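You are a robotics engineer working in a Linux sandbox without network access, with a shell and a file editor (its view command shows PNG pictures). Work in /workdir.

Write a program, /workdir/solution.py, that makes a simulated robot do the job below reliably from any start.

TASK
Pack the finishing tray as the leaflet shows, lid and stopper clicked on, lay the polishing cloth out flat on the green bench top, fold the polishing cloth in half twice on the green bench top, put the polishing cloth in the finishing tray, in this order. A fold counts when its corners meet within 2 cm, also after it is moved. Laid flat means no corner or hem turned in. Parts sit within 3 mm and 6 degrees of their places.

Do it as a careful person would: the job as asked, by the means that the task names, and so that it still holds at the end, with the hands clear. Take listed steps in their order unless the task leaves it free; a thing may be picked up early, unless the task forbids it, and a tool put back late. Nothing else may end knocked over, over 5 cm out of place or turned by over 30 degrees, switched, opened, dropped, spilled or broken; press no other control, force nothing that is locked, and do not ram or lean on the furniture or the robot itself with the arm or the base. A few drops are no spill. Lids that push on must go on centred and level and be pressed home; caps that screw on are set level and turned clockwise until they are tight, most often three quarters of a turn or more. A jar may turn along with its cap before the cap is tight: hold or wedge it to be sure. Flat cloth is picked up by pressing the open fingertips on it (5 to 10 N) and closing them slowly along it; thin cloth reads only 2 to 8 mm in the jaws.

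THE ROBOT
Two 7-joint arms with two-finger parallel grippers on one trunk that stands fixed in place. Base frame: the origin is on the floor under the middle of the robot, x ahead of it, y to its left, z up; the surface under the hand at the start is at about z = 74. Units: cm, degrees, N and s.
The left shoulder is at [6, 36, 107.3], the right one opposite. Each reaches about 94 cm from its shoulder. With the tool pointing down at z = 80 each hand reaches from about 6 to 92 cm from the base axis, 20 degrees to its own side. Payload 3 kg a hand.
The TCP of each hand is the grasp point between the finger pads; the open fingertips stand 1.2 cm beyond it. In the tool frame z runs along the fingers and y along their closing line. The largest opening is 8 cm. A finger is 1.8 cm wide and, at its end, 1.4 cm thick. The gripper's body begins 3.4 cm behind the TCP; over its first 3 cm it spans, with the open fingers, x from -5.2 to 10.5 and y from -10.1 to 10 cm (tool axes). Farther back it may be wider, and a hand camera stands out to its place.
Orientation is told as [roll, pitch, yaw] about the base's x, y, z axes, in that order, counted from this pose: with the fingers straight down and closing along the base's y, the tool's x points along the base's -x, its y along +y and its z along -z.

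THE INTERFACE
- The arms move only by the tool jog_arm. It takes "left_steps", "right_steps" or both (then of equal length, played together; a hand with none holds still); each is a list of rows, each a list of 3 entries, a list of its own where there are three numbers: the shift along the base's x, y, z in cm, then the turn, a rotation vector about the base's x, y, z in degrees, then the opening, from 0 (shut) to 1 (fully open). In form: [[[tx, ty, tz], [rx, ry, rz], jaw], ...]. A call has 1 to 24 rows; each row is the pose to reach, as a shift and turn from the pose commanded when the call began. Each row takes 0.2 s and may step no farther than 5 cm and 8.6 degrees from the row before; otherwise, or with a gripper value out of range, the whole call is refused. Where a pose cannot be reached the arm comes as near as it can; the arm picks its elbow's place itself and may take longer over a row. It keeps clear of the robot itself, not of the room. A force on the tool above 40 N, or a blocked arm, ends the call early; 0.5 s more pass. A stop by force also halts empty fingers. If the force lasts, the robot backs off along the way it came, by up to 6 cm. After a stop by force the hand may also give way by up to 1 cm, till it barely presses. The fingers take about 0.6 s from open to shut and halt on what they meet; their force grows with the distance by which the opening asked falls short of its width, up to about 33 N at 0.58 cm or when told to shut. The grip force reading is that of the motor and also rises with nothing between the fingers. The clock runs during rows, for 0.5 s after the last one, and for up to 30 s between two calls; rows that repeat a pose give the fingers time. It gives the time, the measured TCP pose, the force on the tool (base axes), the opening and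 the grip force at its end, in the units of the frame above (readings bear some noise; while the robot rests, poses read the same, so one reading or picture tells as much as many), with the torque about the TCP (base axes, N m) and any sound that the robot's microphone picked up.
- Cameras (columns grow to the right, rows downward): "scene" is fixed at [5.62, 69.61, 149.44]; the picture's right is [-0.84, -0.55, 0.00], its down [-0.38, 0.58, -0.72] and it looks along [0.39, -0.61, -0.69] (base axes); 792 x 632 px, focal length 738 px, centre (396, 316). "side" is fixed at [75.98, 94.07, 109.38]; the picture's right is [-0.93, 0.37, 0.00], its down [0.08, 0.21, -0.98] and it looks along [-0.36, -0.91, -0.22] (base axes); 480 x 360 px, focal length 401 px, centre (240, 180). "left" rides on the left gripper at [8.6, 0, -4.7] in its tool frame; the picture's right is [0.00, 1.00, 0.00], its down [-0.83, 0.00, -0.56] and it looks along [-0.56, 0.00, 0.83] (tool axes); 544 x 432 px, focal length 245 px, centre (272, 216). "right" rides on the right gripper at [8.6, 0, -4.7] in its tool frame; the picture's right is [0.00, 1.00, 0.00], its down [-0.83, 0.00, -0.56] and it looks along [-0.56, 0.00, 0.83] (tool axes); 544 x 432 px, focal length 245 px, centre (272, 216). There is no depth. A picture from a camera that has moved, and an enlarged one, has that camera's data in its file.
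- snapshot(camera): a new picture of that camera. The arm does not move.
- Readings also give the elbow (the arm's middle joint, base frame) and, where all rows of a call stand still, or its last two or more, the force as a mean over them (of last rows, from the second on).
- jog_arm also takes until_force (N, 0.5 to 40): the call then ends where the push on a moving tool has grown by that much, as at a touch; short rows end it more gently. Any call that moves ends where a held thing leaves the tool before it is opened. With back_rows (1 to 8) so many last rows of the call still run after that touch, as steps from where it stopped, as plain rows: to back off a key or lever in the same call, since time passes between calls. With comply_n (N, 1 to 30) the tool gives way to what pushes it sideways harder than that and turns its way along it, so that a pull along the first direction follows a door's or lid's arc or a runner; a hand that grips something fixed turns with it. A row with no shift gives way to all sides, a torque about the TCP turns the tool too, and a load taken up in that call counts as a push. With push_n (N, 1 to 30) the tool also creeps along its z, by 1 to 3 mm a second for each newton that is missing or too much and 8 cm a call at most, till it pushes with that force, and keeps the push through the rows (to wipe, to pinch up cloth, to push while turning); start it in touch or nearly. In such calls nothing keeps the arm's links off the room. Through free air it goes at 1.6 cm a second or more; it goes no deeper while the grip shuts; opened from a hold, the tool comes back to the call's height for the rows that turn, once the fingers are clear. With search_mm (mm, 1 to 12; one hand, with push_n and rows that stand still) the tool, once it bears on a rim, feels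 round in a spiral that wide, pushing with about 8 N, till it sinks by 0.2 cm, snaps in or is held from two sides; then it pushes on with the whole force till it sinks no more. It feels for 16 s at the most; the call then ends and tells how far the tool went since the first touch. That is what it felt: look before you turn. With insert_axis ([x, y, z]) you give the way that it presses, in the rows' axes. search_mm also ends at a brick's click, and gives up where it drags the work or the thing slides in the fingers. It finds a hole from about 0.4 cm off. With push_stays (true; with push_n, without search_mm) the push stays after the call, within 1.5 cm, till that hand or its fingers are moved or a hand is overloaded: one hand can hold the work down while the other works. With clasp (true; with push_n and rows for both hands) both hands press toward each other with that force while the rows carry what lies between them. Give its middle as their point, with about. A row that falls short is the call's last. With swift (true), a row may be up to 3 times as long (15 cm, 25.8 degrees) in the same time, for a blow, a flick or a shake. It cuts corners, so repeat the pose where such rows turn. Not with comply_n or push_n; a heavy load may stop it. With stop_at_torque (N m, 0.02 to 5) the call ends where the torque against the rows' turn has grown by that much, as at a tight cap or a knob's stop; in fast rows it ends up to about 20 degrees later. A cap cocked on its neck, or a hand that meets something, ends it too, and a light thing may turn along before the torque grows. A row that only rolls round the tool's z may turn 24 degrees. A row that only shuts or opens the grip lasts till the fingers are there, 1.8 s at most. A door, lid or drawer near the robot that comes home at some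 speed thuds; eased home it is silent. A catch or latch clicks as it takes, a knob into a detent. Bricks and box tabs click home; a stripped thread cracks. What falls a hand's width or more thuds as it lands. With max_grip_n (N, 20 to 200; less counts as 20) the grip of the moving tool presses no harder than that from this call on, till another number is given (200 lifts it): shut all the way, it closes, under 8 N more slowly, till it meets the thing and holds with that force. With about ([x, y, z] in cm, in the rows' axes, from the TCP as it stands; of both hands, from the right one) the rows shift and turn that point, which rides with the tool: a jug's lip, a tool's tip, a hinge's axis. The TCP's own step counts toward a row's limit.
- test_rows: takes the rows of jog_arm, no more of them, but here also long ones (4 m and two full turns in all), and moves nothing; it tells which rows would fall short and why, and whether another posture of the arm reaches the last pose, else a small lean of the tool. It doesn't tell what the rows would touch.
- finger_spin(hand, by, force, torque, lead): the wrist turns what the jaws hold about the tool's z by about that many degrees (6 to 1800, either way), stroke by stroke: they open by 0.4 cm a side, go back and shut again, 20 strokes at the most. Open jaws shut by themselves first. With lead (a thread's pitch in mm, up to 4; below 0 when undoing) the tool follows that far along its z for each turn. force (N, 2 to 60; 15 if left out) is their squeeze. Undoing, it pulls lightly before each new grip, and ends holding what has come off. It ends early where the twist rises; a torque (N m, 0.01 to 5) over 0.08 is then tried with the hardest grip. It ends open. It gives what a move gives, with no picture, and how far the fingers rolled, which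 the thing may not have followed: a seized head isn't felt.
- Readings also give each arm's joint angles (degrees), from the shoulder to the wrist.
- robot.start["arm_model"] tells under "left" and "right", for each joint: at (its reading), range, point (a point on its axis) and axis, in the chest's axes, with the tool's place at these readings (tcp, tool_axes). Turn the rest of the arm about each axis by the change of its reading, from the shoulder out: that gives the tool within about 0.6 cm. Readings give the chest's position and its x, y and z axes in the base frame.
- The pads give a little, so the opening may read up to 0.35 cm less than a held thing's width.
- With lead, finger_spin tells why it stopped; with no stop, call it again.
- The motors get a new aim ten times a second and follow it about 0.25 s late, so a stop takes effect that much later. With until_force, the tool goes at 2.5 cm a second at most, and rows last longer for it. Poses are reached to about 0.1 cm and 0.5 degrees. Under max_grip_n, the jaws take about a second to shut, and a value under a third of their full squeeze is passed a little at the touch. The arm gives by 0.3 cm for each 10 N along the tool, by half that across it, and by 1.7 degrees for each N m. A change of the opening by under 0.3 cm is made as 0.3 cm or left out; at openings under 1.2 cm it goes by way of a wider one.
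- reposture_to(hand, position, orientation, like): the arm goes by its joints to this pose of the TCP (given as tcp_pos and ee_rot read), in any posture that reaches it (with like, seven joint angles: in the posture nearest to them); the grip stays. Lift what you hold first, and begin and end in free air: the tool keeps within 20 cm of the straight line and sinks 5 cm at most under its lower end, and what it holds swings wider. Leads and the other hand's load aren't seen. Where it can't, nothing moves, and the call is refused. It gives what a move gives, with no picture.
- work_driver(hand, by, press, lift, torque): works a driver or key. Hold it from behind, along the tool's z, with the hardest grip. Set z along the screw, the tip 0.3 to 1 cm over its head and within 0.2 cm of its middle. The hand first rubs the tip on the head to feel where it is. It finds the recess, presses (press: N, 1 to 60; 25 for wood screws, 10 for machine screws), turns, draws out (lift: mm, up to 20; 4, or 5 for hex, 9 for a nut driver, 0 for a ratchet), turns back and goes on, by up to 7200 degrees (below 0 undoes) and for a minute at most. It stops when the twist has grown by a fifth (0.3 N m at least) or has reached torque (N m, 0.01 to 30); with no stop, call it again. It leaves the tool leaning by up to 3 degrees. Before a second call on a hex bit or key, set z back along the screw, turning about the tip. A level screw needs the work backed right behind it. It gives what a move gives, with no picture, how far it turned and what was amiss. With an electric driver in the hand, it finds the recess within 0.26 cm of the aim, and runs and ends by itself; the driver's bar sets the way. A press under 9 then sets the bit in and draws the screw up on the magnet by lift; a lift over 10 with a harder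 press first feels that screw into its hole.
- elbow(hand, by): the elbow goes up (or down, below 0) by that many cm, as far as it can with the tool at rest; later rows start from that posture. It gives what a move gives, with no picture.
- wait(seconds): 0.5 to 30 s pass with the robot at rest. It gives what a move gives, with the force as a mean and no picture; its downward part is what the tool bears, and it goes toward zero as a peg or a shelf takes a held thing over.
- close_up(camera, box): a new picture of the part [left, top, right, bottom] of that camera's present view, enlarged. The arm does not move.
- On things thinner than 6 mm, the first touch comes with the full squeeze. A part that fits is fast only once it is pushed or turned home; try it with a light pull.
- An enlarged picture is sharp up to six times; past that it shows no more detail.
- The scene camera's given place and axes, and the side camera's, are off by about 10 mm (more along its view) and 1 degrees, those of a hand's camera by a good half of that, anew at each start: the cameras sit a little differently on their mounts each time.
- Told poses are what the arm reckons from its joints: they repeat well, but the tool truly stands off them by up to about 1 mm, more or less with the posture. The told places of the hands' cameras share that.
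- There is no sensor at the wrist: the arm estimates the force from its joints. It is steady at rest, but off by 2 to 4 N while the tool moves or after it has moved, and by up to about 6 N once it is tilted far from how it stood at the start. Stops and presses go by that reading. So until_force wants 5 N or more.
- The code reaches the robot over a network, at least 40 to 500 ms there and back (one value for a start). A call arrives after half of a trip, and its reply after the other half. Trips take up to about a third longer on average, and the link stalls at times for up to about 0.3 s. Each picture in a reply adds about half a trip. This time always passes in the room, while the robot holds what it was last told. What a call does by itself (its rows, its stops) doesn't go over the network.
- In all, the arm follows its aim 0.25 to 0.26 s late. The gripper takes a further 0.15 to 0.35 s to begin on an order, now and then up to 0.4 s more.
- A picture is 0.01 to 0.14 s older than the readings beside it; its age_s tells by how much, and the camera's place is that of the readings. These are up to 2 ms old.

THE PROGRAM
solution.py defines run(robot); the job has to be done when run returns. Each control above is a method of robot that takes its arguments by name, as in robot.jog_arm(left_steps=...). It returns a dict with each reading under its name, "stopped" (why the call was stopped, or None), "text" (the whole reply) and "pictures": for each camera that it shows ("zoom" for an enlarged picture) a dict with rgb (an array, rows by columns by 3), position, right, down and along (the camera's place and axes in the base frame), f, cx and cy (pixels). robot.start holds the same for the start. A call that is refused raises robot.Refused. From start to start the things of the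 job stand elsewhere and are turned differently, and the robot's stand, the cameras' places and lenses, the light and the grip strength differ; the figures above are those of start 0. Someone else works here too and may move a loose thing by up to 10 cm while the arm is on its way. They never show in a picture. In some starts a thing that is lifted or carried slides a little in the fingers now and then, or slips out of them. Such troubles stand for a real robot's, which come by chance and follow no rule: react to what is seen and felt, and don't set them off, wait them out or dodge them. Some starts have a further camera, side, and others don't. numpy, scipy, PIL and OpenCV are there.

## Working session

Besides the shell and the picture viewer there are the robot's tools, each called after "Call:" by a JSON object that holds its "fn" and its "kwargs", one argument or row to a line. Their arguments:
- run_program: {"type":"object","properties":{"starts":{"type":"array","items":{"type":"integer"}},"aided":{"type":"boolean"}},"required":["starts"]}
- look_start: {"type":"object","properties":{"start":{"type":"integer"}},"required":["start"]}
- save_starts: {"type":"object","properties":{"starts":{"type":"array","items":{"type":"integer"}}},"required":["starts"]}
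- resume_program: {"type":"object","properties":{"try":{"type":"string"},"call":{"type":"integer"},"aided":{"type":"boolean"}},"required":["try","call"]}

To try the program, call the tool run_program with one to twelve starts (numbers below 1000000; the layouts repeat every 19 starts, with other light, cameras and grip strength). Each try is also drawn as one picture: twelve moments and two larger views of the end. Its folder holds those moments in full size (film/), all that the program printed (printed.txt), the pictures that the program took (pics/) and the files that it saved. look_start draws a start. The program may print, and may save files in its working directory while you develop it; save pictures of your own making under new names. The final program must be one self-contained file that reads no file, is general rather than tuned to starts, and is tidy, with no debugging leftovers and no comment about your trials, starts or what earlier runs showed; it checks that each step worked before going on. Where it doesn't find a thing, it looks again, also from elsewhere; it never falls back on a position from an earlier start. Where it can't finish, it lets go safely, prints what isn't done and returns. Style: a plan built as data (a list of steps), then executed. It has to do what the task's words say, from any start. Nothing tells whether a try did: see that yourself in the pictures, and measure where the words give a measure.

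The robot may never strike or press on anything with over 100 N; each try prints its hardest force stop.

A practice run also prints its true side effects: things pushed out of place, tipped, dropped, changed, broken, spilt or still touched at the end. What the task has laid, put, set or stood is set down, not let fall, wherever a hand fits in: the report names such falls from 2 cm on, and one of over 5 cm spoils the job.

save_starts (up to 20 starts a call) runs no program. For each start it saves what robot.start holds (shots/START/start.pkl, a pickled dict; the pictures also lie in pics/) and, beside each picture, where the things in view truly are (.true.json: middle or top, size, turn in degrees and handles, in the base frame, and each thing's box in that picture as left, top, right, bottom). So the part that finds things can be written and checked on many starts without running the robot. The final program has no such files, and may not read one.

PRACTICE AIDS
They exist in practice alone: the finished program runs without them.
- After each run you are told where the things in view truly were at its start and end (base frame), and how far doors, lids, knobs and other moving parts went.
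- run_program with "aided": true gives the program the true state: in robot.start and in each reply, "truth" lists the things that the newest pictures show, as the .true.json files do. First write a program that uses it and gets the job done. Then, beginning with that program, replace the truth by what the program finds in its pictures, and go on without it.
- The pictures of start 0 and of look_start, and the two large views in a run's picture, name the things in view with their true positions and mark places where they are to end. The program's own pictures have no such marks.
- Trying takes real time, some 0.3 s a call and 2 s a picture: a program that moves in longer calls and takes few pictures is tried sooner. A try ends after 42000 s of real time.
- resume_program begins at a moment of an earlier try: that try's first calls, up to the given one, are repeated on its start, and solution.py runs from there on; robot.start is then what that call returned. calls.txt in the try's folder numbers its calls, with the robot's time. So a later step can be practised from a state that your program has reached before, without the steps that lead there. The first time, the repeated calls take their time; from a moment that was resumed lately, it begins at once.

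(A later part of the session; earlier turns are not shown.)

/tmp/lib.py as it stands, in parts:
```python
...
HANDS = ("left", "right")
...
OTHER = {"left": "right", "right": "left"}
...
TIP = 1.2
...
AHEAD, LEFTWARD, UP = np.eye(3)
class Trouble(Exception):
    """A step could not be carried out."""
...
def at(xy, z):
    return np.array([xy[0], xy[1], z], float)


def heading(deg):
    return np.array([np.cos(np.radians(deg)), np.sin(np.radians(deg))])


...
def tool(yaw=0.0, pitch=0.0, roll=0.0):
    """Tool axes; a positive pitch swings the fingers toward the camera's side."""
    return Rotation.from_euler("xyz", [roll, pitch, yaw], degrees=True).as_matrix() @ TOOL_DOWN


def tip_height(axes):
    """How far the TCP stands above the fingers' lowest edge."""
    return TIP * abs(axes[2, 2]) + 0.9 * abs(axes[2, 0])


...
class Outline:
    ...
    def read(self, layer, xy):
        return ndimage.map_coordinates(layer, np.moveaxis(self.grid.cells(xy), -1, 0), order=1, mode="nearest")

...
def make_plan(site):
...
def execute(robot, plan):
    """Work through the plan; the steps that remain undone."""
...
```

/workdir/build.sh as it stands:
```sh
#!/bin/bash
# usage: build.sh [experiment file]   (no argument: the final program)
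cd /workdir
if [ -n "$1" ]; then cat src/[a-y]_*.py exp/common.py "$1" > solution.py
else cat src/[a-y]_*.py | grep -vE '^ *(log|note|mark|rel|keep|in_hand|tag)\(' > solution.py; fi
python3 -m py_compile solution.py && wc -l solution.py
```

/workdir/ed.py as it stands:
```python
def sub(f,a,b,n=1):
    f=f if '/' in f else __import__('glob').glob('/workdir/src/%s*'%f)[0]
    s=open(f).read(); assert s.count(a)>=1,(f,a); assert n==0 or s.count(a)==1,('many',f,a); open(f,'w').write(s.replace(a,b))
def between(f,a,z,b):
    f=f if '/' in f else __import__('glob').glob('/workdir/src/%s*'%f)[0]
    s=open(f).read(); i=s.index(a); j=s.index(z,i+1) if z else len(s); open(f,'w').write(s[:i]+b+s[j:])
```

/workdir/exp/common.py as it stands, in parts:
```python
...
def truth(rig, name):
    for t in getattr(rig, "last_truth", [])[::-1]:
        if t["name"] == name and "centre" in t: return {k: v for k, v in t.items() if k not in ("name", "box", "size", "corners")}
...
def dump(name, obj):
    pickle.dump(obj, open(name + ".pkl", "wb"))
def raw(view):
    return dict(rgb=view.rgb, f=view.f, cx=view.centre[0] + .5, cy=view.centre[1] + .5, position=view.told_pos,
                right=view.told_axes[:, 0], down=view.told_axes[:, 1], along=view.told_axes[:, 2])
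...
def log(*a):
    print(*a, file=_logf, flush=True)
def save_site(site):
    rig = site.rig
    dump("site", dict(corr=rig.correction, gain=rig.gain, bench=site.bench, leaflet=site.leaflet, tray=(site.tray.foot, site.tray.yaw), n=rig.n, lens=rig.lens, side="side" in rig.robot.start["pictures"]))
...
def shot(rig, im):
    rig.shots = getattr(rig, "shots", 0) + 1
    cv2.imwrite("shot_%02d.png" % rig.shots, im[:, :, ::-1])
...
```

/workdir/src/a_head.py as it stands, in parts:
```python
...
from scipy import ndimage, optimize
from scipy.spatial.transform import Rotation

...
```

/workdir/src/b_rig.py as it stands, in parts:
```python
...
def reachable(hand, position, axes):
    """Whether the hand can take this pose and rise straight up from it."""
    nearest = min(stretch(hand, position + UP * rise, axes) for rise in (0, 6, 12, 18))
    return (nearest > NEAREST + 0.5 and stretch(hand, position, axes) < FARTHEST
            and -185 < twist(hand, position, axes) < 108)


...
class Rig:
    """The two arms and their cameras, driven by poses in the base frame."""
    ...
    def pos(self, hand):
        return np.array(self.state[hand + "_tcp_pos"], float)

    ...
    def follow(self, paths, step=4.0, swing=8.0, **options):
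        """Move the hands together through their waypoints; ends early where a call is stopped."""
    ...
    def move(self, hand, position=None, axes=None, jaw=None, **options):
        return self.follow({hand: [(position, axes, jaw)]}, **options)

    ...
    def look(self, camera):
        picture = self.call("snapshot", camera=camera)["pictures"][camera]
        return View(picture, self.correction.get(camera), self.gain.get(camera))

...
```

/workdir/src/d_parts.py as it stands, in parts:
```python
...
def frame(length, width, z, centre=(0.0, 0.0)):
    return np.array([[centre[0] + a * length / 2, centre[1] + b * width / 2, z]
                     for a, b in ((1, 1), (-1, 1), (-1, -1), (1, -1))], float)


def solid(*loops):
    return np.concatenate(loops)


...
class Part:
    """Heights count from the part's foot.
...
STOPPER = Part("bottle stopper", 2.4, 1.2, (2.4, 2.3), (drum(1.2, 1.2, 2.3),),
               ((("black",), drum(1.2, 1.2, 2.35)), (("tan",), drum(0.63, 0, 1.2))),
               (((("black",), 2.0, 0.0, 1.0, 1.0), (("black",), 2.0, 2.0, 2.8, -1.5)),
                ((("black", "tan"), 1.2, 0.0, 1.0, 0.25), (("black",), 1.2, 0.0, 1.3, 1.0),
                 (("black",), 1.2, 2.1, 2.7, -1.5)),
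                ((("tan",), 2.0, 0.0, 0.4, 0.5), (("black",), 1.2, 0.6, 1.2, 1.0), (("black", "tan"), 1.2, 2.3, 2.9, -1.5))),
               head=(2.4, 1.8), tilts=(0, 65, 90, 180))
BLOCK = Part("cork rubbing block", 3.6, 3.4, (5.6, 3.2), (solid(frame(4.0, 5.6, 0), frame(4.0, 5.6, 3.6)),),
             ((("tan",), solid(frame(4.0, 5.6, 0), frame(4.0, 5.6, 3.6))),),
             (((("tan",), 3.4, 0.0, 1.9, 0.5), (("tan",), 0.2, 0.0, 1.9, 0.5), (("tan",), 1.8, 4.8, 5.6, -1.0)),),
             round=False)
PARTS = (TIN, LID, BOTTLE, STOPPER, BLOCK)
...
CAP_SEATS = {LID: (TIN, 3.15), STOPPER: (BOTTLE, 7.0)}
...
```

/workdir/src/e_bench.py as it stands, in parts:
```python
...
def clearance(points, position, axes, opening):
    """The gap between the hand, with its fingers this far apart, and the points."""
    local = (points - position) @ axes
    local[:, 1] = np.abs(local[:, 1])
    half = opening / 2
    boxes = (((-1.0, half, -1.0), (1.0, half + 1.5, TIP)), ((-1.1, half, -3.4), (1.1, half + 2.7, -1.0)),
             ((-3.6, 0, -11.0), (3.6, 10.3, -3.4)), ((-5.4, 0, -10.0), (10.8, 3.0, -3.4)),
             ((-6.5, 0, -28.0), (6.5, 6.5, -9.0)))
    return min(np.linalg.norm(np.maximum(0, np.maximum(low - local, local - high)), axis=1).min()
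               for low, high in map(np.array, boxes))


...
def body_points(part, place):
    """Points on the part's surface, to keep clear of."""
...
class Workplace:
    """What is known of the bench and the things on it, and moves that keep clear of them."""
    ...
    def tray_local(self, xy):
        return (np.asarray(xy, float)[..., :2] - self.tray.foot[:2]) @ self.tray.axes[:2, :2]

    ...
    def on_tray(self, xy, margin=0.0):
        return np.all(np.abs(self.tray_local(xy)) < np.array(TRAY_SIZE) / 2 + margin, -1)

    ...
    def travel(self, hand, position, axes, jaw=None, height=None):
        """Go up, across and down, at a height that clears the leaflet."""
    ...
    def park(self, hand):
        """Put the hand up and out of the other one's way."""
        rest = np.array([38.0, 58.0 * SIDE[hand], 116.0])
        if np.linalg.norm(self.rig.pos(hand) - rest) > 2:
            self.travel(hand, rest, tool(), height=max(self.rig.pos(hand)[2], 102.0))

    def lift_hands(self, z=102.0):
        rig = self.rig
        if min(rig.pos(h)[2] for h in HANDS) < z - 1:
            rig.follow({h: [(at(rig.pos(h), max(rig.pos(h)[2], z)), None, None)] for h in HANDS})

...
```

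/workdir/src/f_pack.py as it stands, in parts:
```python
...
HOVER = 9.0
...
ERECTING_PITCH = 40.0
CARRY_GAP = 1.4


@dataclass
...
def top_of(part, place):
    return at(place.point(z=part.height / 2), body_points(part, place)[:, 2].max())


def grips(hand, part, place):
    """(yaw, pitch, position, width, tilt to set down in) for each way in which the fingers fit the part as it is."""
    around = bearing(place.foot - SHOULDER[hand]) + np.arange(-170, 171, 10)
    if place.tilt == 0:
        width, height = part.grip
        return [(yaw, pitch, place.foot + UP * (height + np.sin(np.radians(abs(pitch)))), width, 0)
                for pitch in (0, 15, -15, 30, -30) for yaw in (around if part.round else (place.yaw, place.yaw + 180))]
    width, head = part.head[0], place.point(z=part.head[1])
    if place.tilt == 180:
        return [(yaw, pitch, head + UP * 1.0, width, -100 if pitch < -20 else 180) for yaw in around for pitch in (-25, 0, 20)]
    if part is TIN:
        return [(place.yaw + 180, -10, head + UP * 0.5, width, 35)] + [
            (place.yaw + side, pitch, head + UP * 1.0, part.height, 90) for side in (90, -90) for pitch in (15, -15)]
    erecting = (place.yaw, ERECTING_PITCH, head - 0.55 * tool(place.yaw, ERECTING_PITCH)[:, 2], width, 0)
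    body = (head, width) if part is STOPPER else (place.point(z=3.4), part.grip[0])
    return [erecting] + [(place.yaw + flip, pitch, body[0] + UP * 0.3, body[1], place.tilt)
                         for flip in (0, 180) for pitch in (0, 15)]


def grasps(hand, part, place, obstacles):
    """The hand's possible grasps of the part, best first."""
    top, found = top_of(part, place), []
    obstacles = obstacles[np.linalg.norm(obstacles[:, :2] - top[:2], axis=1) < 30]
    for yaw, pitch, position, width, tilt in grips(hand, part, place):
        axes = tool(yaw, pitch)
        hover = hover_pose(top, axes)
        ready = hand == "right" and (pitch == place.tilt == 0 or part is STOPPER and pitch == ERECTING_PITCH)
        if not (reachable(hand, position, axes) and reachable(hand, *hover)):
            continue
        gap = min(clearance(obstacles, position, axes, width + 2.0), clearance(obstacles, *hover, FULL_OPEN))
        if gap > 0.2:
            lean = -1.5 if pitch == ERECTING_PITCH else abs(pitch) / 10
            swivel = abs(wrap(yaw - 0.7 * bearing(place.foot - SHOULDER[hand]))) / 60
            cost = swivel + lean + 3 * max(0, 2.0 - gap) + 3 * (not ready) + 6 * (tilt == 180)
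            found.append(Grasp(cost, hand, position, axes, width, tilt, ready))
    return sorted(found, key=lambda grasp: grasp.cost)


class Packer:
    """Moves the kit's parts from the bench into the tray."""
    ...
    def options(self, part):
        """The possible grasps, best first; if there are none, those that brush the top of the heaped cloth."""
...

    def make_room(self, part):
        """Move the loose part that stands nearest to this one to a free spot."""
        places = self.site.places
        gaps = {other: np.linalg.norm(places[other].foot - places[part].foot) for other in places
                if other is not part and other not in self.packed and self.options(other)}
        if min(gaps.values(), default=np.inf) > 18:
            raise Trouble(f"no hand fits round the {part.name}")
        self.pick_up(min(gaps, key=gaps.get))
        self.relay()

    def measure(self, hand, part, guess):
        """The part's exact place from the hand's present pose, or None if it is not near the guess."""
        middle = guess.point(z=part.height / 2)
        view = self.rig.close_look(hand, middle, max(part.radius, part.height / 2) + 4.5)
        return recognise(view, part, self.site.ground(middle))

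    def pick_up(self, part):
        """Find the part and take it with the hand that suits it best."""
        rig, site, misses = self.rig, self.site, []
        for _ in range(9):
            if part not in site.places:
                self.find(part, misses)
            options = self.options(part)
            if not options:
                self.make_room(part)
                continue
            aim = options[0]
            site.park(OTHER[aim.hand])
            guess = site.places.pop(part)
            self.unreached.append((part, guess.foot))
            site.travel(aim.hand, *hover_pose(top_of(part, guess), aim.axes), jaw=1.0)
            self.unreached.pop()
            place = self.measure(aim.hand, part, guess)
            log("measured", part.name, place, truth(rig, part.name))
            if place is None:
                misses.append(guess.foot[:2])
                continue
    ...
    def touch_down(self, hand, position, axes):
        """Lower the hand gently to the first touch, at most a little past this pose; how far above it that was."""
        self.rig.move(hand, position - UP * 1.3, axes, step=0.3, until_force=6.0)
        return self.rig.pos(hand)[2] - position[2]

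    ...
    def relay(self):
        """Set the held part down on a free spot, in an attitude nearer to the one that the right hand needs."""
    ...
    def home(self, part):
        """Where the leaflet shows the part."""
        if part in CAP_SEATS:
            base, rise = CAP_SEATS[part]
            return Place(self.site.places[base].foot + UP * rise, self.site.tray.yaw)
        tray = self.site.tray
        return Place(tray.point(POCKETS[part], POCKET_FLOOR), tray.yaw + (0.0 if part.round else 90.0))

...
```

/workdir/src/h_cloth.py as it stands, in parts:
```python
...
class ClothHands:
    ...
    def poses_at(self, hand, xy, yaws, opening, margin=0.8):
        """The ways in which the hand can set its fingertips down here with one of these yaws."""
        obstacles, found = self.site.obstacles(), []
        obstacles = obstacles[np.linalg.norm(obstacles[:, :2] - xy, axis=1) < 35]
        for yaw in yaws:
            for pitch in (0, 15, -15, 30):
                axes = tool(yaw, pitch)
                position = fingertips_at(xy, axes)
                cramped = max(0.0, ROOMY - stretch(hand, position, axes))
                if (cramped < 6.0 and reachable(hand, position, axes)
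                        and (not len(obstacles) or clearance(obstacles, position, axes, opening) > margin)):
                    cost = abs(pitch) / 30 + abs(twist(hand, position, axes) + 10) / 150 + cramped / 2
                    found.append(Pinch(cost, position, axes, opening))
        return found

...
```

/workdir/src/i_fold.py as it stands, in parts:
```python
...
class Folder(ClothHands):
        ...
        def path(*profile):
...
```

View /workdir/v/a.png

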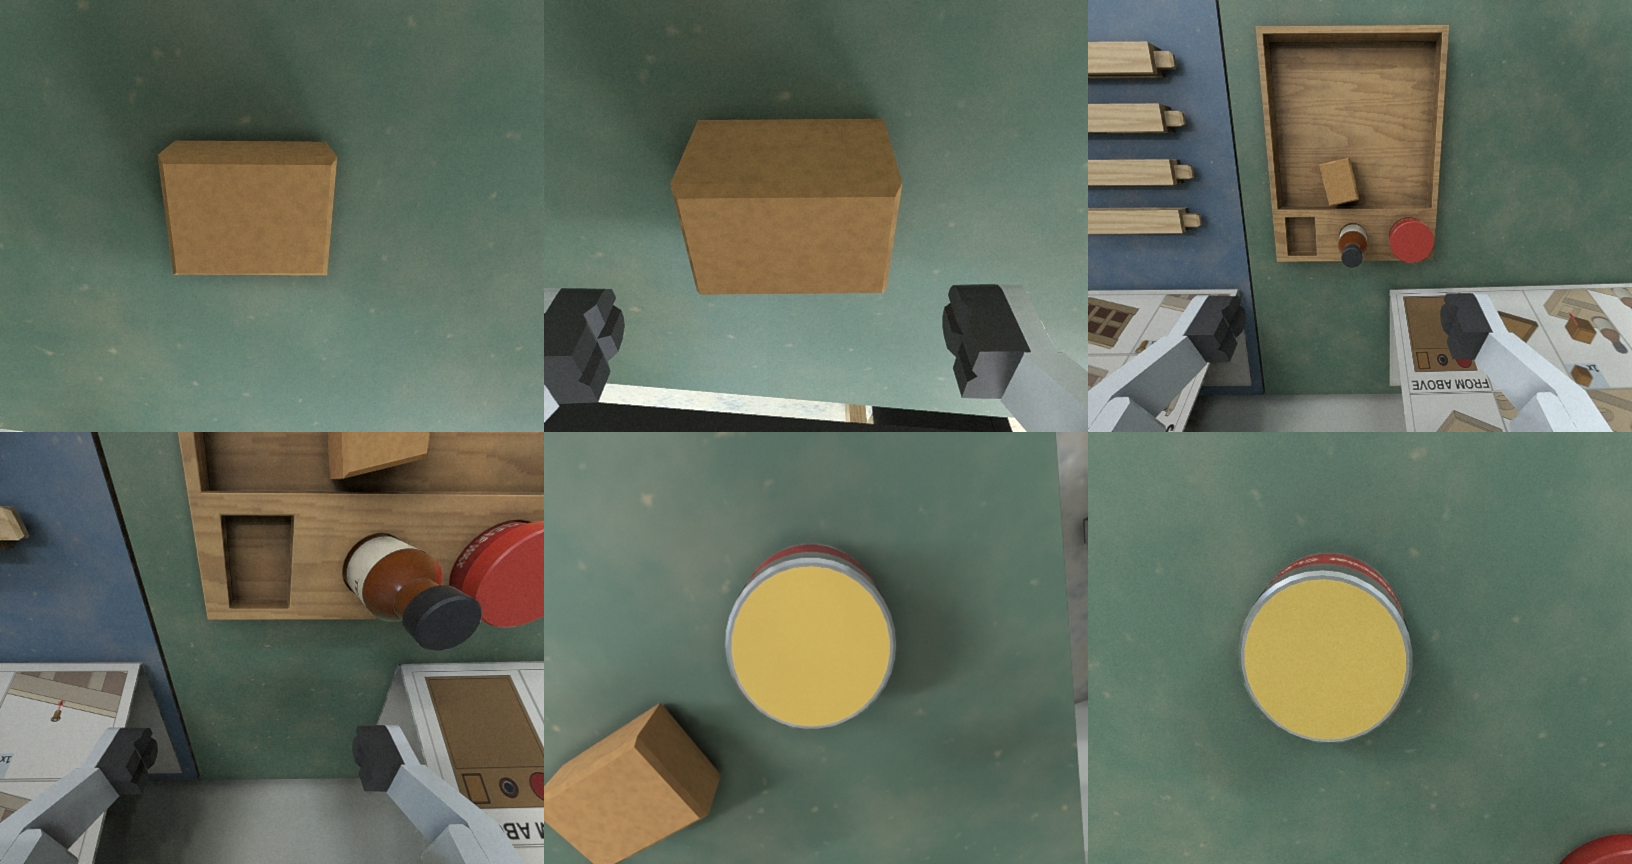

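```bash
cd /workdir && cat src/c_see.py | sed -n 1,60p; cat dev.py; cat > t17.py <<'E'
import json,cv2,numpy as np
exec(''.join(open(f).read() for f in sorted(__import__('glob').glob('/workdir/src/*.py'))))
import pickle
def load(run,name,S):
    j=json.load(open(f'runs/{run}/pics/{name}.json')); j['rgb']=cv2.imread(f'runs/{run}/pics/{name}.png')[:,:,::-1]
    print({k:v for k,v in j.items() if k!='rgb'})
load('179_start17','254_right',None)
E
python3 t17.py; grep -n "view_tray" runs/179_start17/log.txt
```

```text
# ---------------------------------------------------------------- colours and calibration

def hsv(rgb, blur=0.8):
    """Hue in degrees, saturation and value from 0 to 1."""
    smooth = cv2.GaussianBlur(rgb.astype(np.float32) / 255, (0, 0), blur)
    return np.moveaxis(cv2.cvtColor(smooth, cv2.COLOR_RGB2HSV), -1, 0)


def is_bench(rgb):
    hue, sat, val = hsv(rgb, 2.0)
    return (hue > 75) & (hue < 190) & (sat > 0.1) & (val > 0.08)


def white_balance(views):
    """Channel gains that give the bench top its own green."""
    seen = np.median(np.concatenate([v.rgb[is_bench(v.rgb)] for v in views]), 0)
    return BENCH_TINT * seen[1] / seen


def colours(view):
    """Masks of the colours that the things of the job have."""
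    hue, sat, val = hsv(view.rgb)
    green = (hue > 85) & (hue < 185) & (sat > 0.11) & (val > 0.05)
    level = np.median(val[green]) if green.any() else 0.3
    hue = wrap(hue)
    return {
        "green": green,
        "yellow": (hue > 39) & (hue < 66) & (sat > 0.4),
        "red": (hue > -20) & (hue < 11) & (sat > 0.42),
        "brown": (hue > 8) & (hue < 27) & (sat > 0.45) & (val < 1.5 * level),
        "tan": (hue > 22) & (hue < 41) & (sat > 0.33) & (sat < 0.72),
        "black": ~green & (sat < 0.33) & (val < 0.85 * level),
        "white": ~green & (sat < 0.22) & (val > 0.95 * level),
    }


def bench_texture(view, grid):
    """The bench's speckle as seen from straight above, and where it is in view."""
    points = grid.points(BENCH_Z)
    seen = cv2.erode(is_bench(view.rgb).astype(np.uint8), np.ones((5, 5), np.uint8))
    seen = view.sample(seen, points) > 0
    grey = np.log(view.sample(view.rgb[..., :2].astype(np.float32).mean(-1), points) + 8)
    weight = seen.astype(np.float32)
    coarse = cv2.GaussianBlur(grey * weight, (0, 0), 8) / (cv2.GaussianBlur(weight, (0, 0), 8) + 1e-4)
    return cv2.GaussianBlur((grey - coarse) * weight, (0, 0), 1.2), seen


def peak(score):
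    """The best place in a score image, to a fraction of a cell."""
    r, c = np.unravel_index(np.argmax(score), score.shape)
    if not (0 < r < score.shape[0] - 1 and 0 < c < score.shape[1] - 1):
        return None
    lines = (score[r - 1:r + 2, c], score[r, c - 1:c + 2])
    return np.array([r, c]) + [0.5 * (a - z) / min(a - 2 * m + z, -1e-9) for a, m, z in lines]


def speckle_matches(views, grid, reach, half=24):
    """Pixel pairs (view, pixel, view, pixel) that show the same spot of the bench."""
import glob, pickle, json, sys, os
_src = "".join(open(f).read() for f in sorted(glob.glob('/workdir/src/[a-y]_*.py')))
open('/tmp/lib.py','w').write(_src); sys.path.insert(0,'/tmp'); from lib import *
np.set_printoptions(precision=2, suppress=True, linewidth=160)
def save(name, im): cv2.imwrite('/workdir/v/%s.png' % name, im[:, :, ::-1] if im.ndim == 3 else im)
def tile(ims, n, size=None):
    ims = [np.dstack([i]*3) if i.ndim == 2 else i for i in ims]
    if size: ims = [cv2.resize(i, size, interpolation=cv2.INTER_AREA) for i in ims]
    H = max(i.shape[0] for i in ims); W = max(i.shape[1] for i in ims)
    ims = [np.pad(i, ((0, H - i.shape[0]), (0, W - i.shape[1]), (0, 0))) for i in ims]
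    while len(ims) % n: ims.append(ims[0] * 0)
    return np.vstack([np.hstack(ims[k:k + n]) for k in range(0, len(ims), n)])
def loadpic(path):
    p = json.load(open(path.replace('.png', '.json'))); p['rgb'] = cv2.imread(path)[:, :, ::-1].copy(); return p
{'position': [52.0, -37.98, 110.0], 'right': [0.0003, 1.0, -0.004], 'down': [0.9739, 0.0006, 0.2268], 'along': [0.2268, -0.004, -0.9739], 'f': 244.7, 'cx': 272.0, 'cy': 216.0, 'age_s': 0.115}
17:view_tray [ 51.99 -38.05  74.  ] -0.1 0.51
56:view_tray [ 51.94 -38.07  74.  ] -0.1 0.51
78:view_tray [ 51.96 -38.02  74.  ] -0.1 0.49
84:view_tray [ 51.9  -38.07  74.  ] -0.2 0.48
111:view_tray [ 51.91 -38.04  74.  ] -0.1 0.48
117:view_tray [ 51.93 -38.06  74.  ] -0.1 0.48
150:view_tray [ 51.9  -38.01  74.  ] -0.1 0.46
156:view_tray [ 51.95 -38.02  74.  ] -0.1 0.46
184:view_tray [ 51.98 -38.02  74.  ] -0.1 0.45
190:view_tray [ 51.94 -38.01  74.  ] -0.1 0.45
208:view_tray [ 51.93 -38.03  74.  ] 0.0 0.46
225:view_tray [ 51.99 -37.99  74.  ] -0.1 0.46
236:view_tray [ 51.94 -38.03  74.  ] -0.1 0.46
247:view_tray [ 51.93 -38.    74.  ] -0.1 0.46
258:view_tray [ 51.97 -37.97  74.  ] -0.1 0.46
269:view_tray [ 51.95 -37.96  74.  ] -0.1 0.46
280:view_tray [ 51.97 -37.99  74.  ] -0.0 0.46
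291:view_tray [ 51.98 -37.98  74.  ] -0.1 0.46
302:view_tray [ 51.96 -37.92  74.  ] -0.1 0.47
```

```bash
cd /workdir && cat > /tmp/e.py <<'EOF'
from ed import *
sub('e_',"np.maximum(low - local, local - high)), axis=1).min()\n","np.maximum(low - local, local - high)), axis=1).min(initial=30.0)\n")
sub('h_',"""                if (cramped < 6.0 and reachable(hand, position, axes)
                        and (not len(obstacles) or clearance(obstacles, position, axes, opening) > margin)):""",
"""                if cramped < 6.0 and reachable(hand, position, axes) and clearance(obstacles, position, axes, opening) > margin:""")
sub('f_',"""        width, height = part.grip
        return [(yaw, pitch, place.foot + UP * (height + np.sin(np.radians(abs(pitch)))), width, 0)
                for pitch in (0, 15, -15, 30, -30) for yaw in (around if part.round else (place.yaw, place.yaw + 180))]
""","""        width, height = part.grip
        sides = product(around, [width]) if part.round else zip(place.yaw + np.arange(0, 360, 90), [width, BLOCK_DEPTH] * 2)
        return [(yaw, pitch, place.foot + UP * (height + np.sin(np.radians(abs(pitch)))), width, 0)
                for yaw, width in sides for pitch in (0, 15, -15, 30, -30)]
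""")
sub('f_',"""        ready = hand == "right" and (pitch == place.tilt == 0 or part is STOPPER and pitch == ERECTING_PITCH)
""","""        upright = pitch == place.tilt == 0 or part is STOPPER and pitch == ERECTING_PITCH
        ready = hand == "right" and upright and width == part.grip[0]
""")
sub('d_',"""BLOCK = Part("cork rubbing block", 3.6, 3.4, (5.6, 3.2), (solid(frame(4.0, 5.6, 0), frame(4.0, 5.6, 3.6)),),
             ((("tan",), solid(frame(4.0, 5.6, 0), frame(4.0, 5.6, 3.6))),),
""","""BLOCK_DEPTH = 4.0
BLOCK_BODY = solid(frame(BLOCK_DEPTH, 5.6, 0), frame(BLOCK_DEPTH, 5.6, 3.6))
BLOCK = Part("cork rubbing block", 3.6, 3.4, (5.6, 3.2), (BLOCK_BODY,), ((("tan",), BLOCK_BODY),),
""")
between('f_','    def make_room(self, part):','    def measure(self','''    def make_room(self, part):
        """Move a loose part that crowds this one to a free spot; if there is none, draw the part itself clear."""
        places = self.site.places
        gaps = {other: np.linalg.norm(places[other].foot - places[part].foot) for other in places
                if other is not part and other not in self.packed and self.options(other)}
        if min(gaps.values(), default=np.inf) > 18 or self.site.on_tray(places[part].foot, 6.0):
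            return self.draw_clear(part, places.pop(part))
        self.pick_up(min(gaps, key=gaps.get))
        self.relay()

    def draw_clear(self, part, place):
        """Press the shut fingertips on the part and draw it away from what hems it in."""
        rig, site = self.rig, self.site
        obstacles, body = site.obstacles(), body_points(part, place)[::7]
        nearest = KDTree(obstacles).query
        way = max((at(heading(yaw), 0) for yaw in range(0, 360, 15)),
                  key=lambda way: sum(nearest(body + run * way)[0].min() for run in (1.0, 2.0, DRAW)))
        strokes = []
        for hand, yaw, pitch in product(HANDS, range(0, 360, 15), (0, 15, -15, 30)):
            axes = tool(yaw, pitch)
            start = top_of(part, place) + 0.3 * way - at(TIP * axes[:, 2], -tip_height(axes))
            if reachable(hand, start, axes):
                gap = min(clearance(obstacles, start + run * way, axes, 0.0) for run in (0.0, DRAW))
                strokes.append((min(gap, 1.0) - abs(pitch) / 100, hand, start, axes))
        gap, hand, start, axes = max(strokes, key=lambda stroke: stroke[0], default=[0.0] * 4)
        if gap <= 0:
            raise Trouble(f"no hand can get at the {part.name}")
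        log("DRAW", part.name, place, way, hand, gap)
        site.park(OTHER[hand])
        site.travel(hand, start + UP * HOVER, axes, jaw=0.0, height=max(rig.pos(hand)[2], 91.0))
        rig.move(hand, start + UP * 3.0)
        self.touch_down(hand, start, axes)
        rig.move(hand, rig.pos(hand) + DRAW * way, step=0.4, push_n=4.0)
        rig.move(hand, rig.pos(hand) + UP * HOVER)

''')
sub('f_',"CARRY_GAP = 1.4\n","CARRY_GAP = 1.4\nDRAW = 4.0\n")
sub('a_',"from scipy.spatial.transform","from scipy.spatial import KDTree\nfrom scipy.spatial.transform")
EOF
PYTHONPATH=. python3 /tmp/e.py && cat > exp/k1.py <<'EOF'
WHICH = PARTS
LAST = 22
def run(robot):
    rig = Rig(robot); rig.last_truth = robot.start.get("truth", [])
    site = Workplace(rig); plan = make_plan(site)[:6]
    pk = plan[1].action.func.__self__
    rng = np.random.default_rng(int(robot.start["pictures"]["left"]["rgb"].sum()) + 1)
    todo = set(WHICH); carry0, insert0, view0 = Packer.carry, Packer.insert, Workplace.view_tray
    st = dict(goal=None, views=[], dropped=None)
    def view_tray(self):
        v = view0(self); st["views"].append((raw(v), self.tray.foot, self.tray.yaw))
        if st["dropped"]:
            p = st["dropped"]; st["dropped"] = None; t = truth(rig, p.name)
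            dump("drop_%d" % PARTS.index(p), dict(views=st["views"][-2:], corr=rig.correction["right"], truth=t))
            log("LANDED", p.name, site.tray_local(t["centre"]).round(1), "z %.1f" % (t["centre"][2] - 74), "tilt", t["tilt"])
            im = cv2.resize(v.rgb[:332, 106:438], (521, 521)); cv2.putText(im, p.name, (5, 28), 0, 0.9, (255, 255, 255), 2); shot(rig, im)
        return v
    def insert(self, part, home):
        st["goal"] = (home.foot, rng.uniform(0, LAST + 8 * PARTS.index(part) // 2 * 0.8)) if part in todo else None
        try: insert0(self, part, home)
        finally: st["goal"] = None
    def carry(self, path):
        if st["goal"]:
            d = [np.linalg.norm((p[0] - st["goal"][0])[:2]) for p in path]
            k = next((i for i, x in enumerate(d) if x < st["goal"][1] + 1), None)
            if k is not None:
                part = self.part; todo.discard(part); st["goal"] = None
                jaw = min(1, (self.grasp.width + 1.2) / 8)
                rig.follow({"right": path[:k] + [(p, a, jaw) for p, a, _ in path[k:k + 2]]}, step=3.0)
                rig.move("right", rig.pos("right") + UP * 7); rig.move("right", jaw=0.0)
                rig.look("scene"); st["dropped"] = part; log("DROP", part.name, "#%d" % rig.n)
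                raise Trouble("dropped")
        carry0(self, path)
    Packer.carry, Packer.insert, Workplace.view_tray = carry, insert, view_tray
    res = []
    try:
        execute(robot, plan[:1]); save_site(site)
        for s, p in zip(plan[1:], PARTS):
            if p in CAP_SEATS and CAP_SEATS[p][0] not in pk.packed: res.append("-"); continue
            s.tries = 4; n = rig.n; left = execute(robot, [s]); t = truth(rig, p.name)
            log("RESULT", p.name, "FAIL" if left else "ok", rig.n - n, site.tray_local(t["centre"]).round(1), "z %.1f" % (t["centre"][2] - 74), "tilt", t["tilt"]); res.append("FAIL" if left else "ok")
        site.lift_hands()
    except Exception as e:
        print(traceback.format_exc()[-400:]); log("FAILED", traceback.format_exc())
    print(res)
print0 = print
def print(*a):
    if not str(a[0]).startswith("Could not"): print0(*a)
EOF
./build.sh exp/k1.py; cat > chaos.sh <<'EOF'
#!/bin/bash
cd /workdir; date; for r in $(ls runs | tail -$1); do echo == $r; grep -E "^(DROP|LANDED|RESULT|TROUBLE|DRAW|FAILED)|limit at" runs/$r/log.txt | grep -v " dropped" | sed -E 's/Place\(.*//; s/TROUBLE pack the (wax tin lid|wax tin|teak oil bottle|bottle stopper|cork rubbing block)/ !/; s/(wax tin lid)/lid/g; s/wax tin/tin/g; s/teak oil //g; s/bottle stopper/stopper/g; s/cork rubbing //g' | cut -c1-90 | tr '\n' ';' | sed 's/;DROP/\nDROP/g'; echo; done
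EOF
chmod +x chaos.sh
```

```text
2482 solution.py
```

Call:
{"fn": "run_program", "kwargs": {
  "starts": [20,21,22,23,24,25,26,27,28,29,30,31],
  "aided": true
}}

```text
start 20: the program crashed; ended at 1 s after 1 calls; force stops 0; side effects: none; picture: runs/180_start20/film.png
truly, at the start (base frame, cm): wax tin middle [41.3, 23.8, 76.0], turned 84.0 degrees; teak oil bottle middle [25.4, 25.8, 78.1], turned 57.0 degrees; cork rubbing block middle [39.0, -2.0, 75.8], turned -123.0 degrees; wax tin lid middle [26.8, 16.2, 74.6], turned -153.0 degrees; bottle stopper middle [43.8, 13.6, 75.2], turned -78.0 degrees; polishing cloth middle [61.5, 20.0, 76.1], its own corners [[58.6, 26.5, 74.1], [51.3, 20.2, 74.1], [69.9, 16.6, 74.1], [68.8, 29.0, 74.4]], 24% lying open; green bench top top [53.5, -10.0, 74.0], turned -90.0 degrees; finishing tray top [38.5, -43.0, 74.6], turned -90.0 degrees; leaflet middle [69.6, -12.4, 87.3], turned -93.0 degrees; finishing tray middle [42.0, -43.0, 75.4], turned -90.0 degrees
truly, at the end (base frame, cm): wax tin middle [41.3, 23.8, 76.0], turned 84.0 degrees; teak oil bottle middle [25.4, 25.8, 78.1], turned 57.0 degrees; cork rubbing block middle [39.0, -2.0, 75.8], turned -123.0 degrees; wax tin lid middle [26.8, 16.2, 74.6], turned -153.0 degrees; bottle stopper middle [43.8, 13.6, 75.2], turned -78.0 degrees; polishing cloth middle [61.5, 20.0, 76.1], its own corners [[58.6, 26.5, 74.1], [51.3, 20.2, 74.1], [69.9, 16.6, 74.1], [68.8, 29.0, 74.4]], 24% lying open; green bench top top [53.5, -10.0, 74.0], turned -90.0 degrees; finishing tray top [38.5, -43.0, 74.6], turned -90.0 degrees; leaflet middle [69.6, -12.4, 87.3], turned -93.0 degrees; finishing tray middle [42.0, -43.0, 75.4], turned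 -90.0 degrees
lution.py", line 2275, in attempt
    action()
    ~~~~~~^^
  File "solution.py", line 960, in survey
    views = self.overview()
  File "solution.py", line 892, in overview
    self.views_from({h: (np.array([x, apart * SIDE[h], z]), tool(0, pitch)) for h in HANDS})]
    ~~~~~~~~~~~~~~~^^^^^^^^^^^^^^^^^^^^^^^^^^^^^^^^^^^^^^^^^^^^^^^^^^^^^^^^^^^^^^^^^^^^^^^^^
  File "solution.py", line 878, in views_from
    self.lift_hands()
    ~~~~~~~~~~~~~~~^^
  File "solution.py", line 873, in lift_hands
    rig.follow({h: [(at(rig.pos(h), max(rig.pos(h)[2], z)), None, None)] for h in HANDS})
    ~~~~~~~~~~^^^^^^^^^^^^^^^^^^^^^^^^^^^^^^^^^^^^^^^^^^^^^^^^^^^^^^^^^^^^^^^^^^^^^^^^^^^
  File "solution.py", line 250, in follow
    reply = self.call("jog_arm", **steps, **options)
  File "solution.py", line 2323, in _logged
    log("#%d %s t=%.0f (%.0fs)" % (self.n, name.replace("jog_arm", ""), r.get("time_s", 0), time.time() - t0),
    ~~~^^^^^^^^^^^^^^^^^^^^^^^^^^^^^^^^^^^^^^^^^^^^^^^^^^^^^^^^^^^^^^^^^^^^^^^^^^^^^^^^^^^^^^^^^^^^^^^^^^^^^^^
          *["%s %s %s w%.2f F%s e%.0f" % (h[0], r[h + "_tcp_pos"], [round(v) for v in r[h + "_ee_rot"]], r[h + "_grip_width"], r[h + "_wrist_force"], lean(self, h)) for h in hs],
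          ^^^^^^^^^^^^^^^^^^^^^^^^^^^^^^^^^^^^^^^^^^^^^^^^^^^^^^^^^^^^^^^^^^^^^^^^^^^^^^^^^^^^^^^^^^^^^^^^^^^^^^^^^^^^^^^^^^^^^^^^^^^^^^^^^^^^^^^^^^^^^^^^^^^^^^^^^^^^^^^^^^^^^^^^
          (r["stopped"] or "").replace("the force on the tool changed by as much as", "TOUCH")[:75], extra or "")
          ^^^^^^^^^^^^^^^^^^^^^^^^^^^^^^^^^^^^^^^^^^^^^^^^^^^^^^^^^^^^^^^^^^^^^^^^^^^^^^^^^^^^^^^^^^^^^^^^^^^^^^^
  File "solution.py", line 2339, in log
    print(*a, file=_logf, flush=True)
    ~~~~~^^^^^^^^^^^^^^^^^^^^^^^^^^^^
TypeError: print() got an unexpected keyword argument 'file'

During handling of the above exception, another exception occurred:

Traceback (most recent call last):
  File "solution.py", line 2478, in run
    print(traceback.format_exc()[-400:]); log("FAILED", traceback.format_exc())
                                          ~~~^^^^^^^^^^^^^^^^^^^^^^^^^^^^^^^^^^
  File "solution.py", line 2339, in log
    print(*a, file=_logf, flush=True)
    ~~~~~^^^^^^^^^^^^^^^^^^^^^^^^^^^^
TypeError: print() got an unexpected keyword argument 'file'

start 21: the program crashed; ended at 2 s after 1 calls; force stops 0; side effects: none; picture: runs/180_start21/film.png
truly, at the start (base frame, cm): wax tin middle [40.1, 36.7, 76.0], turned -25.0 degrees; teak oil bottle middle [66.0, 49.0, 78.1], turned 96.0 degrees; cork rubbing block middle [61.5, 20.6, 75.8], turned 120.0 degrees; wax tin lid middle [49.4, 39.3, 74.6], turned -59.0 degrees; bottle stopper middle [46.3, 15.9, 75.2], turned -52.0 degrees; polishing cloth middle [70.7, 36.4, 75.8], its own corners [[63.7, 42.3, 74.1], [58.7, 35.1, 75.8], [78.6, 32.0, 74.0], [72.4, 45.9, 74.1]], 24% lying open; green bench top top [63.5, 5.0, 74.0], turned -90.0 degrees; finishing tray top [48.5, -28.0, 74.6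], turned -90.0 degrees; finishing tray middle [52.0, -28.0, 75.4], turned -90.0 degrees; leaflet middle [82.1, 0.1, 87.3], turned -89.0 degrees
truly, at the end (base frame, cm): wax tin middle [40.1, 36.7, 76.0], turned -25.0 degrees; teak oil bottle middle [66.0, 49.0, 78.1], turned 96.0 degrees; cork rubbing block middle [61.5, 20.6, 75.8], turned 120.0 degrees; wax tin lid middle [49.4, 39.3, 74.6], turned -59.0 degrees; bottle stopper middle [46.3, 15.9, 75.2], turned -52.0 degrees; polishing cloth middle [70.7, 36.4, 75.8], its own corners [[63.7, 42.3, 74.1], [58.7, 35.1, 75.8], [78.6, 32.0, 74.0], [72.4, 45.9, 74.1]], 24% lying open; green bench top top [63.5, 5.0, 74.0], turned -90.0 degrees; finishing tray top [48.5, -28.0, 74.6], turned -90.0 degrees; finishing tray middle [52.0, -28.0, 75.4], turned -90.0 degrees; leaflet middle [82.1, 0.1, 87.3], turned -89.0 degrees
lution.py", line 2275, in attempt
    action()
    ~~~~~~^^
  File "solution.py", line 960, in survey
    views = self.overview()
  File "solution.py", line 892, in overview
    self.views_from({h: (np.array([x, apart * SIDE[h], z]), tool(0, pitch)) for h in HANDS})]
    ~~~~~~~~~~~~~~~^^^^^^^^^^^^^^^^^^^^^^^^^^^^^^^^^^^^^^^^^^^^^^^^^^^^^^^^^^^^^^^^^^^^^^^^^
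  File "solution.py", line 878, in views_from
    self.lift_hands()
    ~~~~~~~~~~~~~~~^^
  File "solution.py", line 873, in lift_hands
    rig.follow({h: [(at(rig.pos(h), max(rig.pos(h)[2], z)), None, None)] for h in HANDS})
    ~~~~~~~~~~^^^^^^^^^^^^^^^^^^^^^^^^^^^^^^^^^^^^^^^^^^^^^^^^^^^^^^^^^^^^^^^^^^^^^^^^^^^
  File "solution.py", line 250, in follow
    reply = self.call("jog_arm", **steps, **options)
  File "solution.py", line 2323, in _logged
    log("#%d %s t=%.0f (%.0fs)" % (self.n, name.replace("jog_arm", ""), r.get("time_s", 0), time.time() - t0),
    ~~~^^^^^^^^^^^^^^^^^^^^^^^^^^^^^^^^^^^^^^^^^^^^^^^^^^^^^^^^^^^^^^^^^^^^^^^^^^^^^^^^^^^^^^^^^^^^^^^^^^^^^^^
          *["%s %s %s w%.2f F%s e%.0f" % (h[0], r[h + "_tcp_pos"], [round(v) for v in r[h + "_ee_rot"]], r[h + "_grip_width"], r[h + "_wrist_force"], lean(self, h)) for h in hs],
          ^^^^^^^^^^^^^^^^^^^^^^^^^^^^^^^^^^^^^^^^^^^^^^^^^^^^^^^^^^^^^^^^^^^^^^^^^^^^^^^^^^^^^^^^^^^^^^^^^^^^^^^^^^^^^^^^^^^^^^^^^^^^^^^^^^^^^^^^^^^^^^^^^^^^^^^^^^^^^^^^^^^^^^^^
          (r["stopped"] or "").replace("the force on the tool changed by as much as", "TOUCH")[:75], extra or "")
          ^^^^^^^^^^^^^^^^^^^^^^^^^^^^^^^^^^^^^^^^^^^^^^^^^^^^^^^^^^^^^^^^^^^^^^^^^^^^^^^^^^^^^^^^^^^^^^^^^^^^^^^
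  File "solution.py", line 2339, in log
    print(*a, file=_logf, flush=True)
    ~~~~~^^^^^^^^^^^^^^^^^^^^^^^^^^^^
TypeError: print() got an unexpected keyword argument 'file'

During handling of the above exception, another exception occurred:

Traceback (most recent call last):
  File "solution.py", line 2478, in run
    print(traceback.format_exc()[-400:]); log("FAILED", traceback.format_exc())
                                          ~~~^^^^^^^^^^^^^^^^^^^^^^^^^^^^^^^^^^
  File "solution.py", line 2339, in log
    print(*a, file=_logf, flush=True)
    ~~~~~^^^^^^^^^^^^^^^^^^^^^^^^^^^^
TypeError: print() got an unexpected keyword argument 'file'

start 22: the program crashed; ended at 3 s after 1 calls; force stops 0; side effects: none; picture: runs/180_start22/film.png
truly, at the start (base frame, cm): wax tin middle [41.2, 6.1, 76.0], turned 160.0 degrees; teak oil bottle middle [45.6, 40.6, 78.1], turned 82.0 degrees; cork rubbing block middle [51.9, 17.8, 75.8], turned -124.0 degrees; wax tin lid middle [42.4, 29.3, 74.6], turned 56.0 degrees; bottle stopper middle [53.4, 28.2, 75.2], turned 14.0 degrees; polishing cloth middle [76.8, 24.9, 76.0], its own corners [[70.1, 29.3, 74.1], [67.7, 19.9, 74.3], [84.4, 24.3, 74.2], [84.1, 32.9, 74.7]], 23% lying open; green bench top top [63.5, -5.0, 74.0], turned -90.0 degrees; finishing tray top [48.5, -38.0, 74.6], turned -90.0 degrees; leaflet middle [79.2, -12.7, 87.3], turned -92.0 degrees
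truly, at the end (base frame, cm): wax tin middle [41.2, 6.1, 76.0], turned 160.0 degrees; teak oil bottle middle [45.6, 40.6, 78.1], turned 82.0 degrees; cork rubbing block middle [51.9, 17.8, 75.8], turned -124.0 degrees; wax tin lid middle [42.4, 29.3, 74.6], turned 56.0 degrees; bottle stopper middle [53.4, 28.2, 75.2], turned 14.0 degrees; polishing cloth middle [76.8, 24.9, 76.0], its own corners [[70.1, 29.3, 74.1], [67.7, 19.9, 74.3], [84.4, 24.3, 74.2], [84.1, 32.9, 74.7]], 23% lying open; green bench top top [63.5, -5.0, 74.0], turned -90.0 degrees; finishing tray top [48.5, -38.0, 74.6], turned -90.0 degrees; finishing tray middle [52.0, -38.0, 75.4], turned -90.0 degrees; leaflet middle [79.2, -12.7, 87.3], turned -92.0 degrees
y", line 960, in survey
    views = self.overview()
  File "solution.py", line 892, in overview
    self.views_from({h: (np.array([x, apart * SIDE[h], z]), tool(0, pitch)) for h in HANDS})]
    ~~~~~~~~~~~~~~~^^^^^^^^^^^^^^^^^^^^^^^^^^^^^^^^^^^^^^^^^^^^^^^^^^^^^^^^^^^^^^^^^^^^^^^^^
  File "solution.py", line 882, in views_from
    rig.follow({h: [((rig.pos(h) + position) / 2, between(h, rig.axes(h), axes, 0.5), 1.0), (position, axes, 1.0)]
    ~~~~~~~~~~^^^^^^^^^^^^^^^^^^^^^^^^^^^^^^^^^^^^^^^^^^^^^^^^^^^^^^^^^^^^^^^^^^^^^^^^^^^^^^^^^^^^^^^^^^^^^^^^^^^^
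                for h, (position, axes) in poses.items()})
                ^^^^^^^^^^^^^^^^^^^^^^^^^^^^^^^^^^^^^^^^^^
  File "solution.py", line 250, in follow
    reply = self.call("jog_arm", **steps, **options)
  File "solution.py", line 2323, in _logged
    log("#%d %s t=%.0f (%.0fs)" % (self.n, name.replace("jog_arm", ""), r.get("time_s", 0), time.time() - t0),
    ~~~^^^^^^^^^^^^^^^^^^^^^^^^^^^^^^^^^^^^^^^^^^^^^^^^^^^^^^^^^^^^^^^^^^^^^^^^^^^^^^^^^^^^^^^^^^^^^^^^^^^^^^^
          *["%s %s %s w%.2f F%s e%.0f" % (h[0], r[h + "_tcp_pos"], [round(v) for v in r[h + "_ee_rot"]], r[h + "_grip_width"], r[h + "_wrist_force"], lean(self, h)) for h in hs],
          ^^^^^^^^^^^^^^^^^^^^^^^^^^^^^^^^^^^^^^^^^^^^^^^^^^^^^^^^^^^^^^^^^^^^^^^^^^^^^^^^^^^^^^^^^^^^^^^^^^^^^^^^^^^^^^^^^^^^^^^^^^^^^^^^^^^^^^^^^^^^^^^^^^^^^^^^^^^^^^^^^^^^^^^^
          (r["stopped"] or "").replace("the force on the tool changed by as much as", "TOUCH")[:75], extra or "")
          ^^^^^^^^^^^^^^^^^^^^^^^^^^^^^^^^^^^^^^^^^^^^^^^^^^^^^^^^^^^^^^^^^^^^^^^^^^^^^^^^^^^^^^^^^^^^^^^^^^^^^^^
  File "solution.py", line 2339, in log
    print(*a, file=_logf, flush=True)
    ~~~~~^^^^^^^^^^^^^^^^^^^^^^^^^^^^
TypeError: print() got an unexpected keyword argument 'file'

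During handling of the above exception, another exception occurred:

Traceback (most recent call last):
  File "solution.py", line 2478, in run
    print(traceback.format_exc()[-400:]); log("FAILED", traceback.format_exc())
                                          ~~~^^^^^^^^^^^^^^^^^^^^^^^^^^^^^^^^^^
  File "solution.py", line 2339, in log
    print(*a, file=_logf, flush=True)
    ~~~~~^^^^^^^^^^^^^^^^^^^^^^^^^^^^
TypeError: print() got an unexpected keyword argument 'file'

start 23: the program crashed; ended at 1 s after 1 calls; force stops 0; side effects: none; picture: runs/180_start23/film.png
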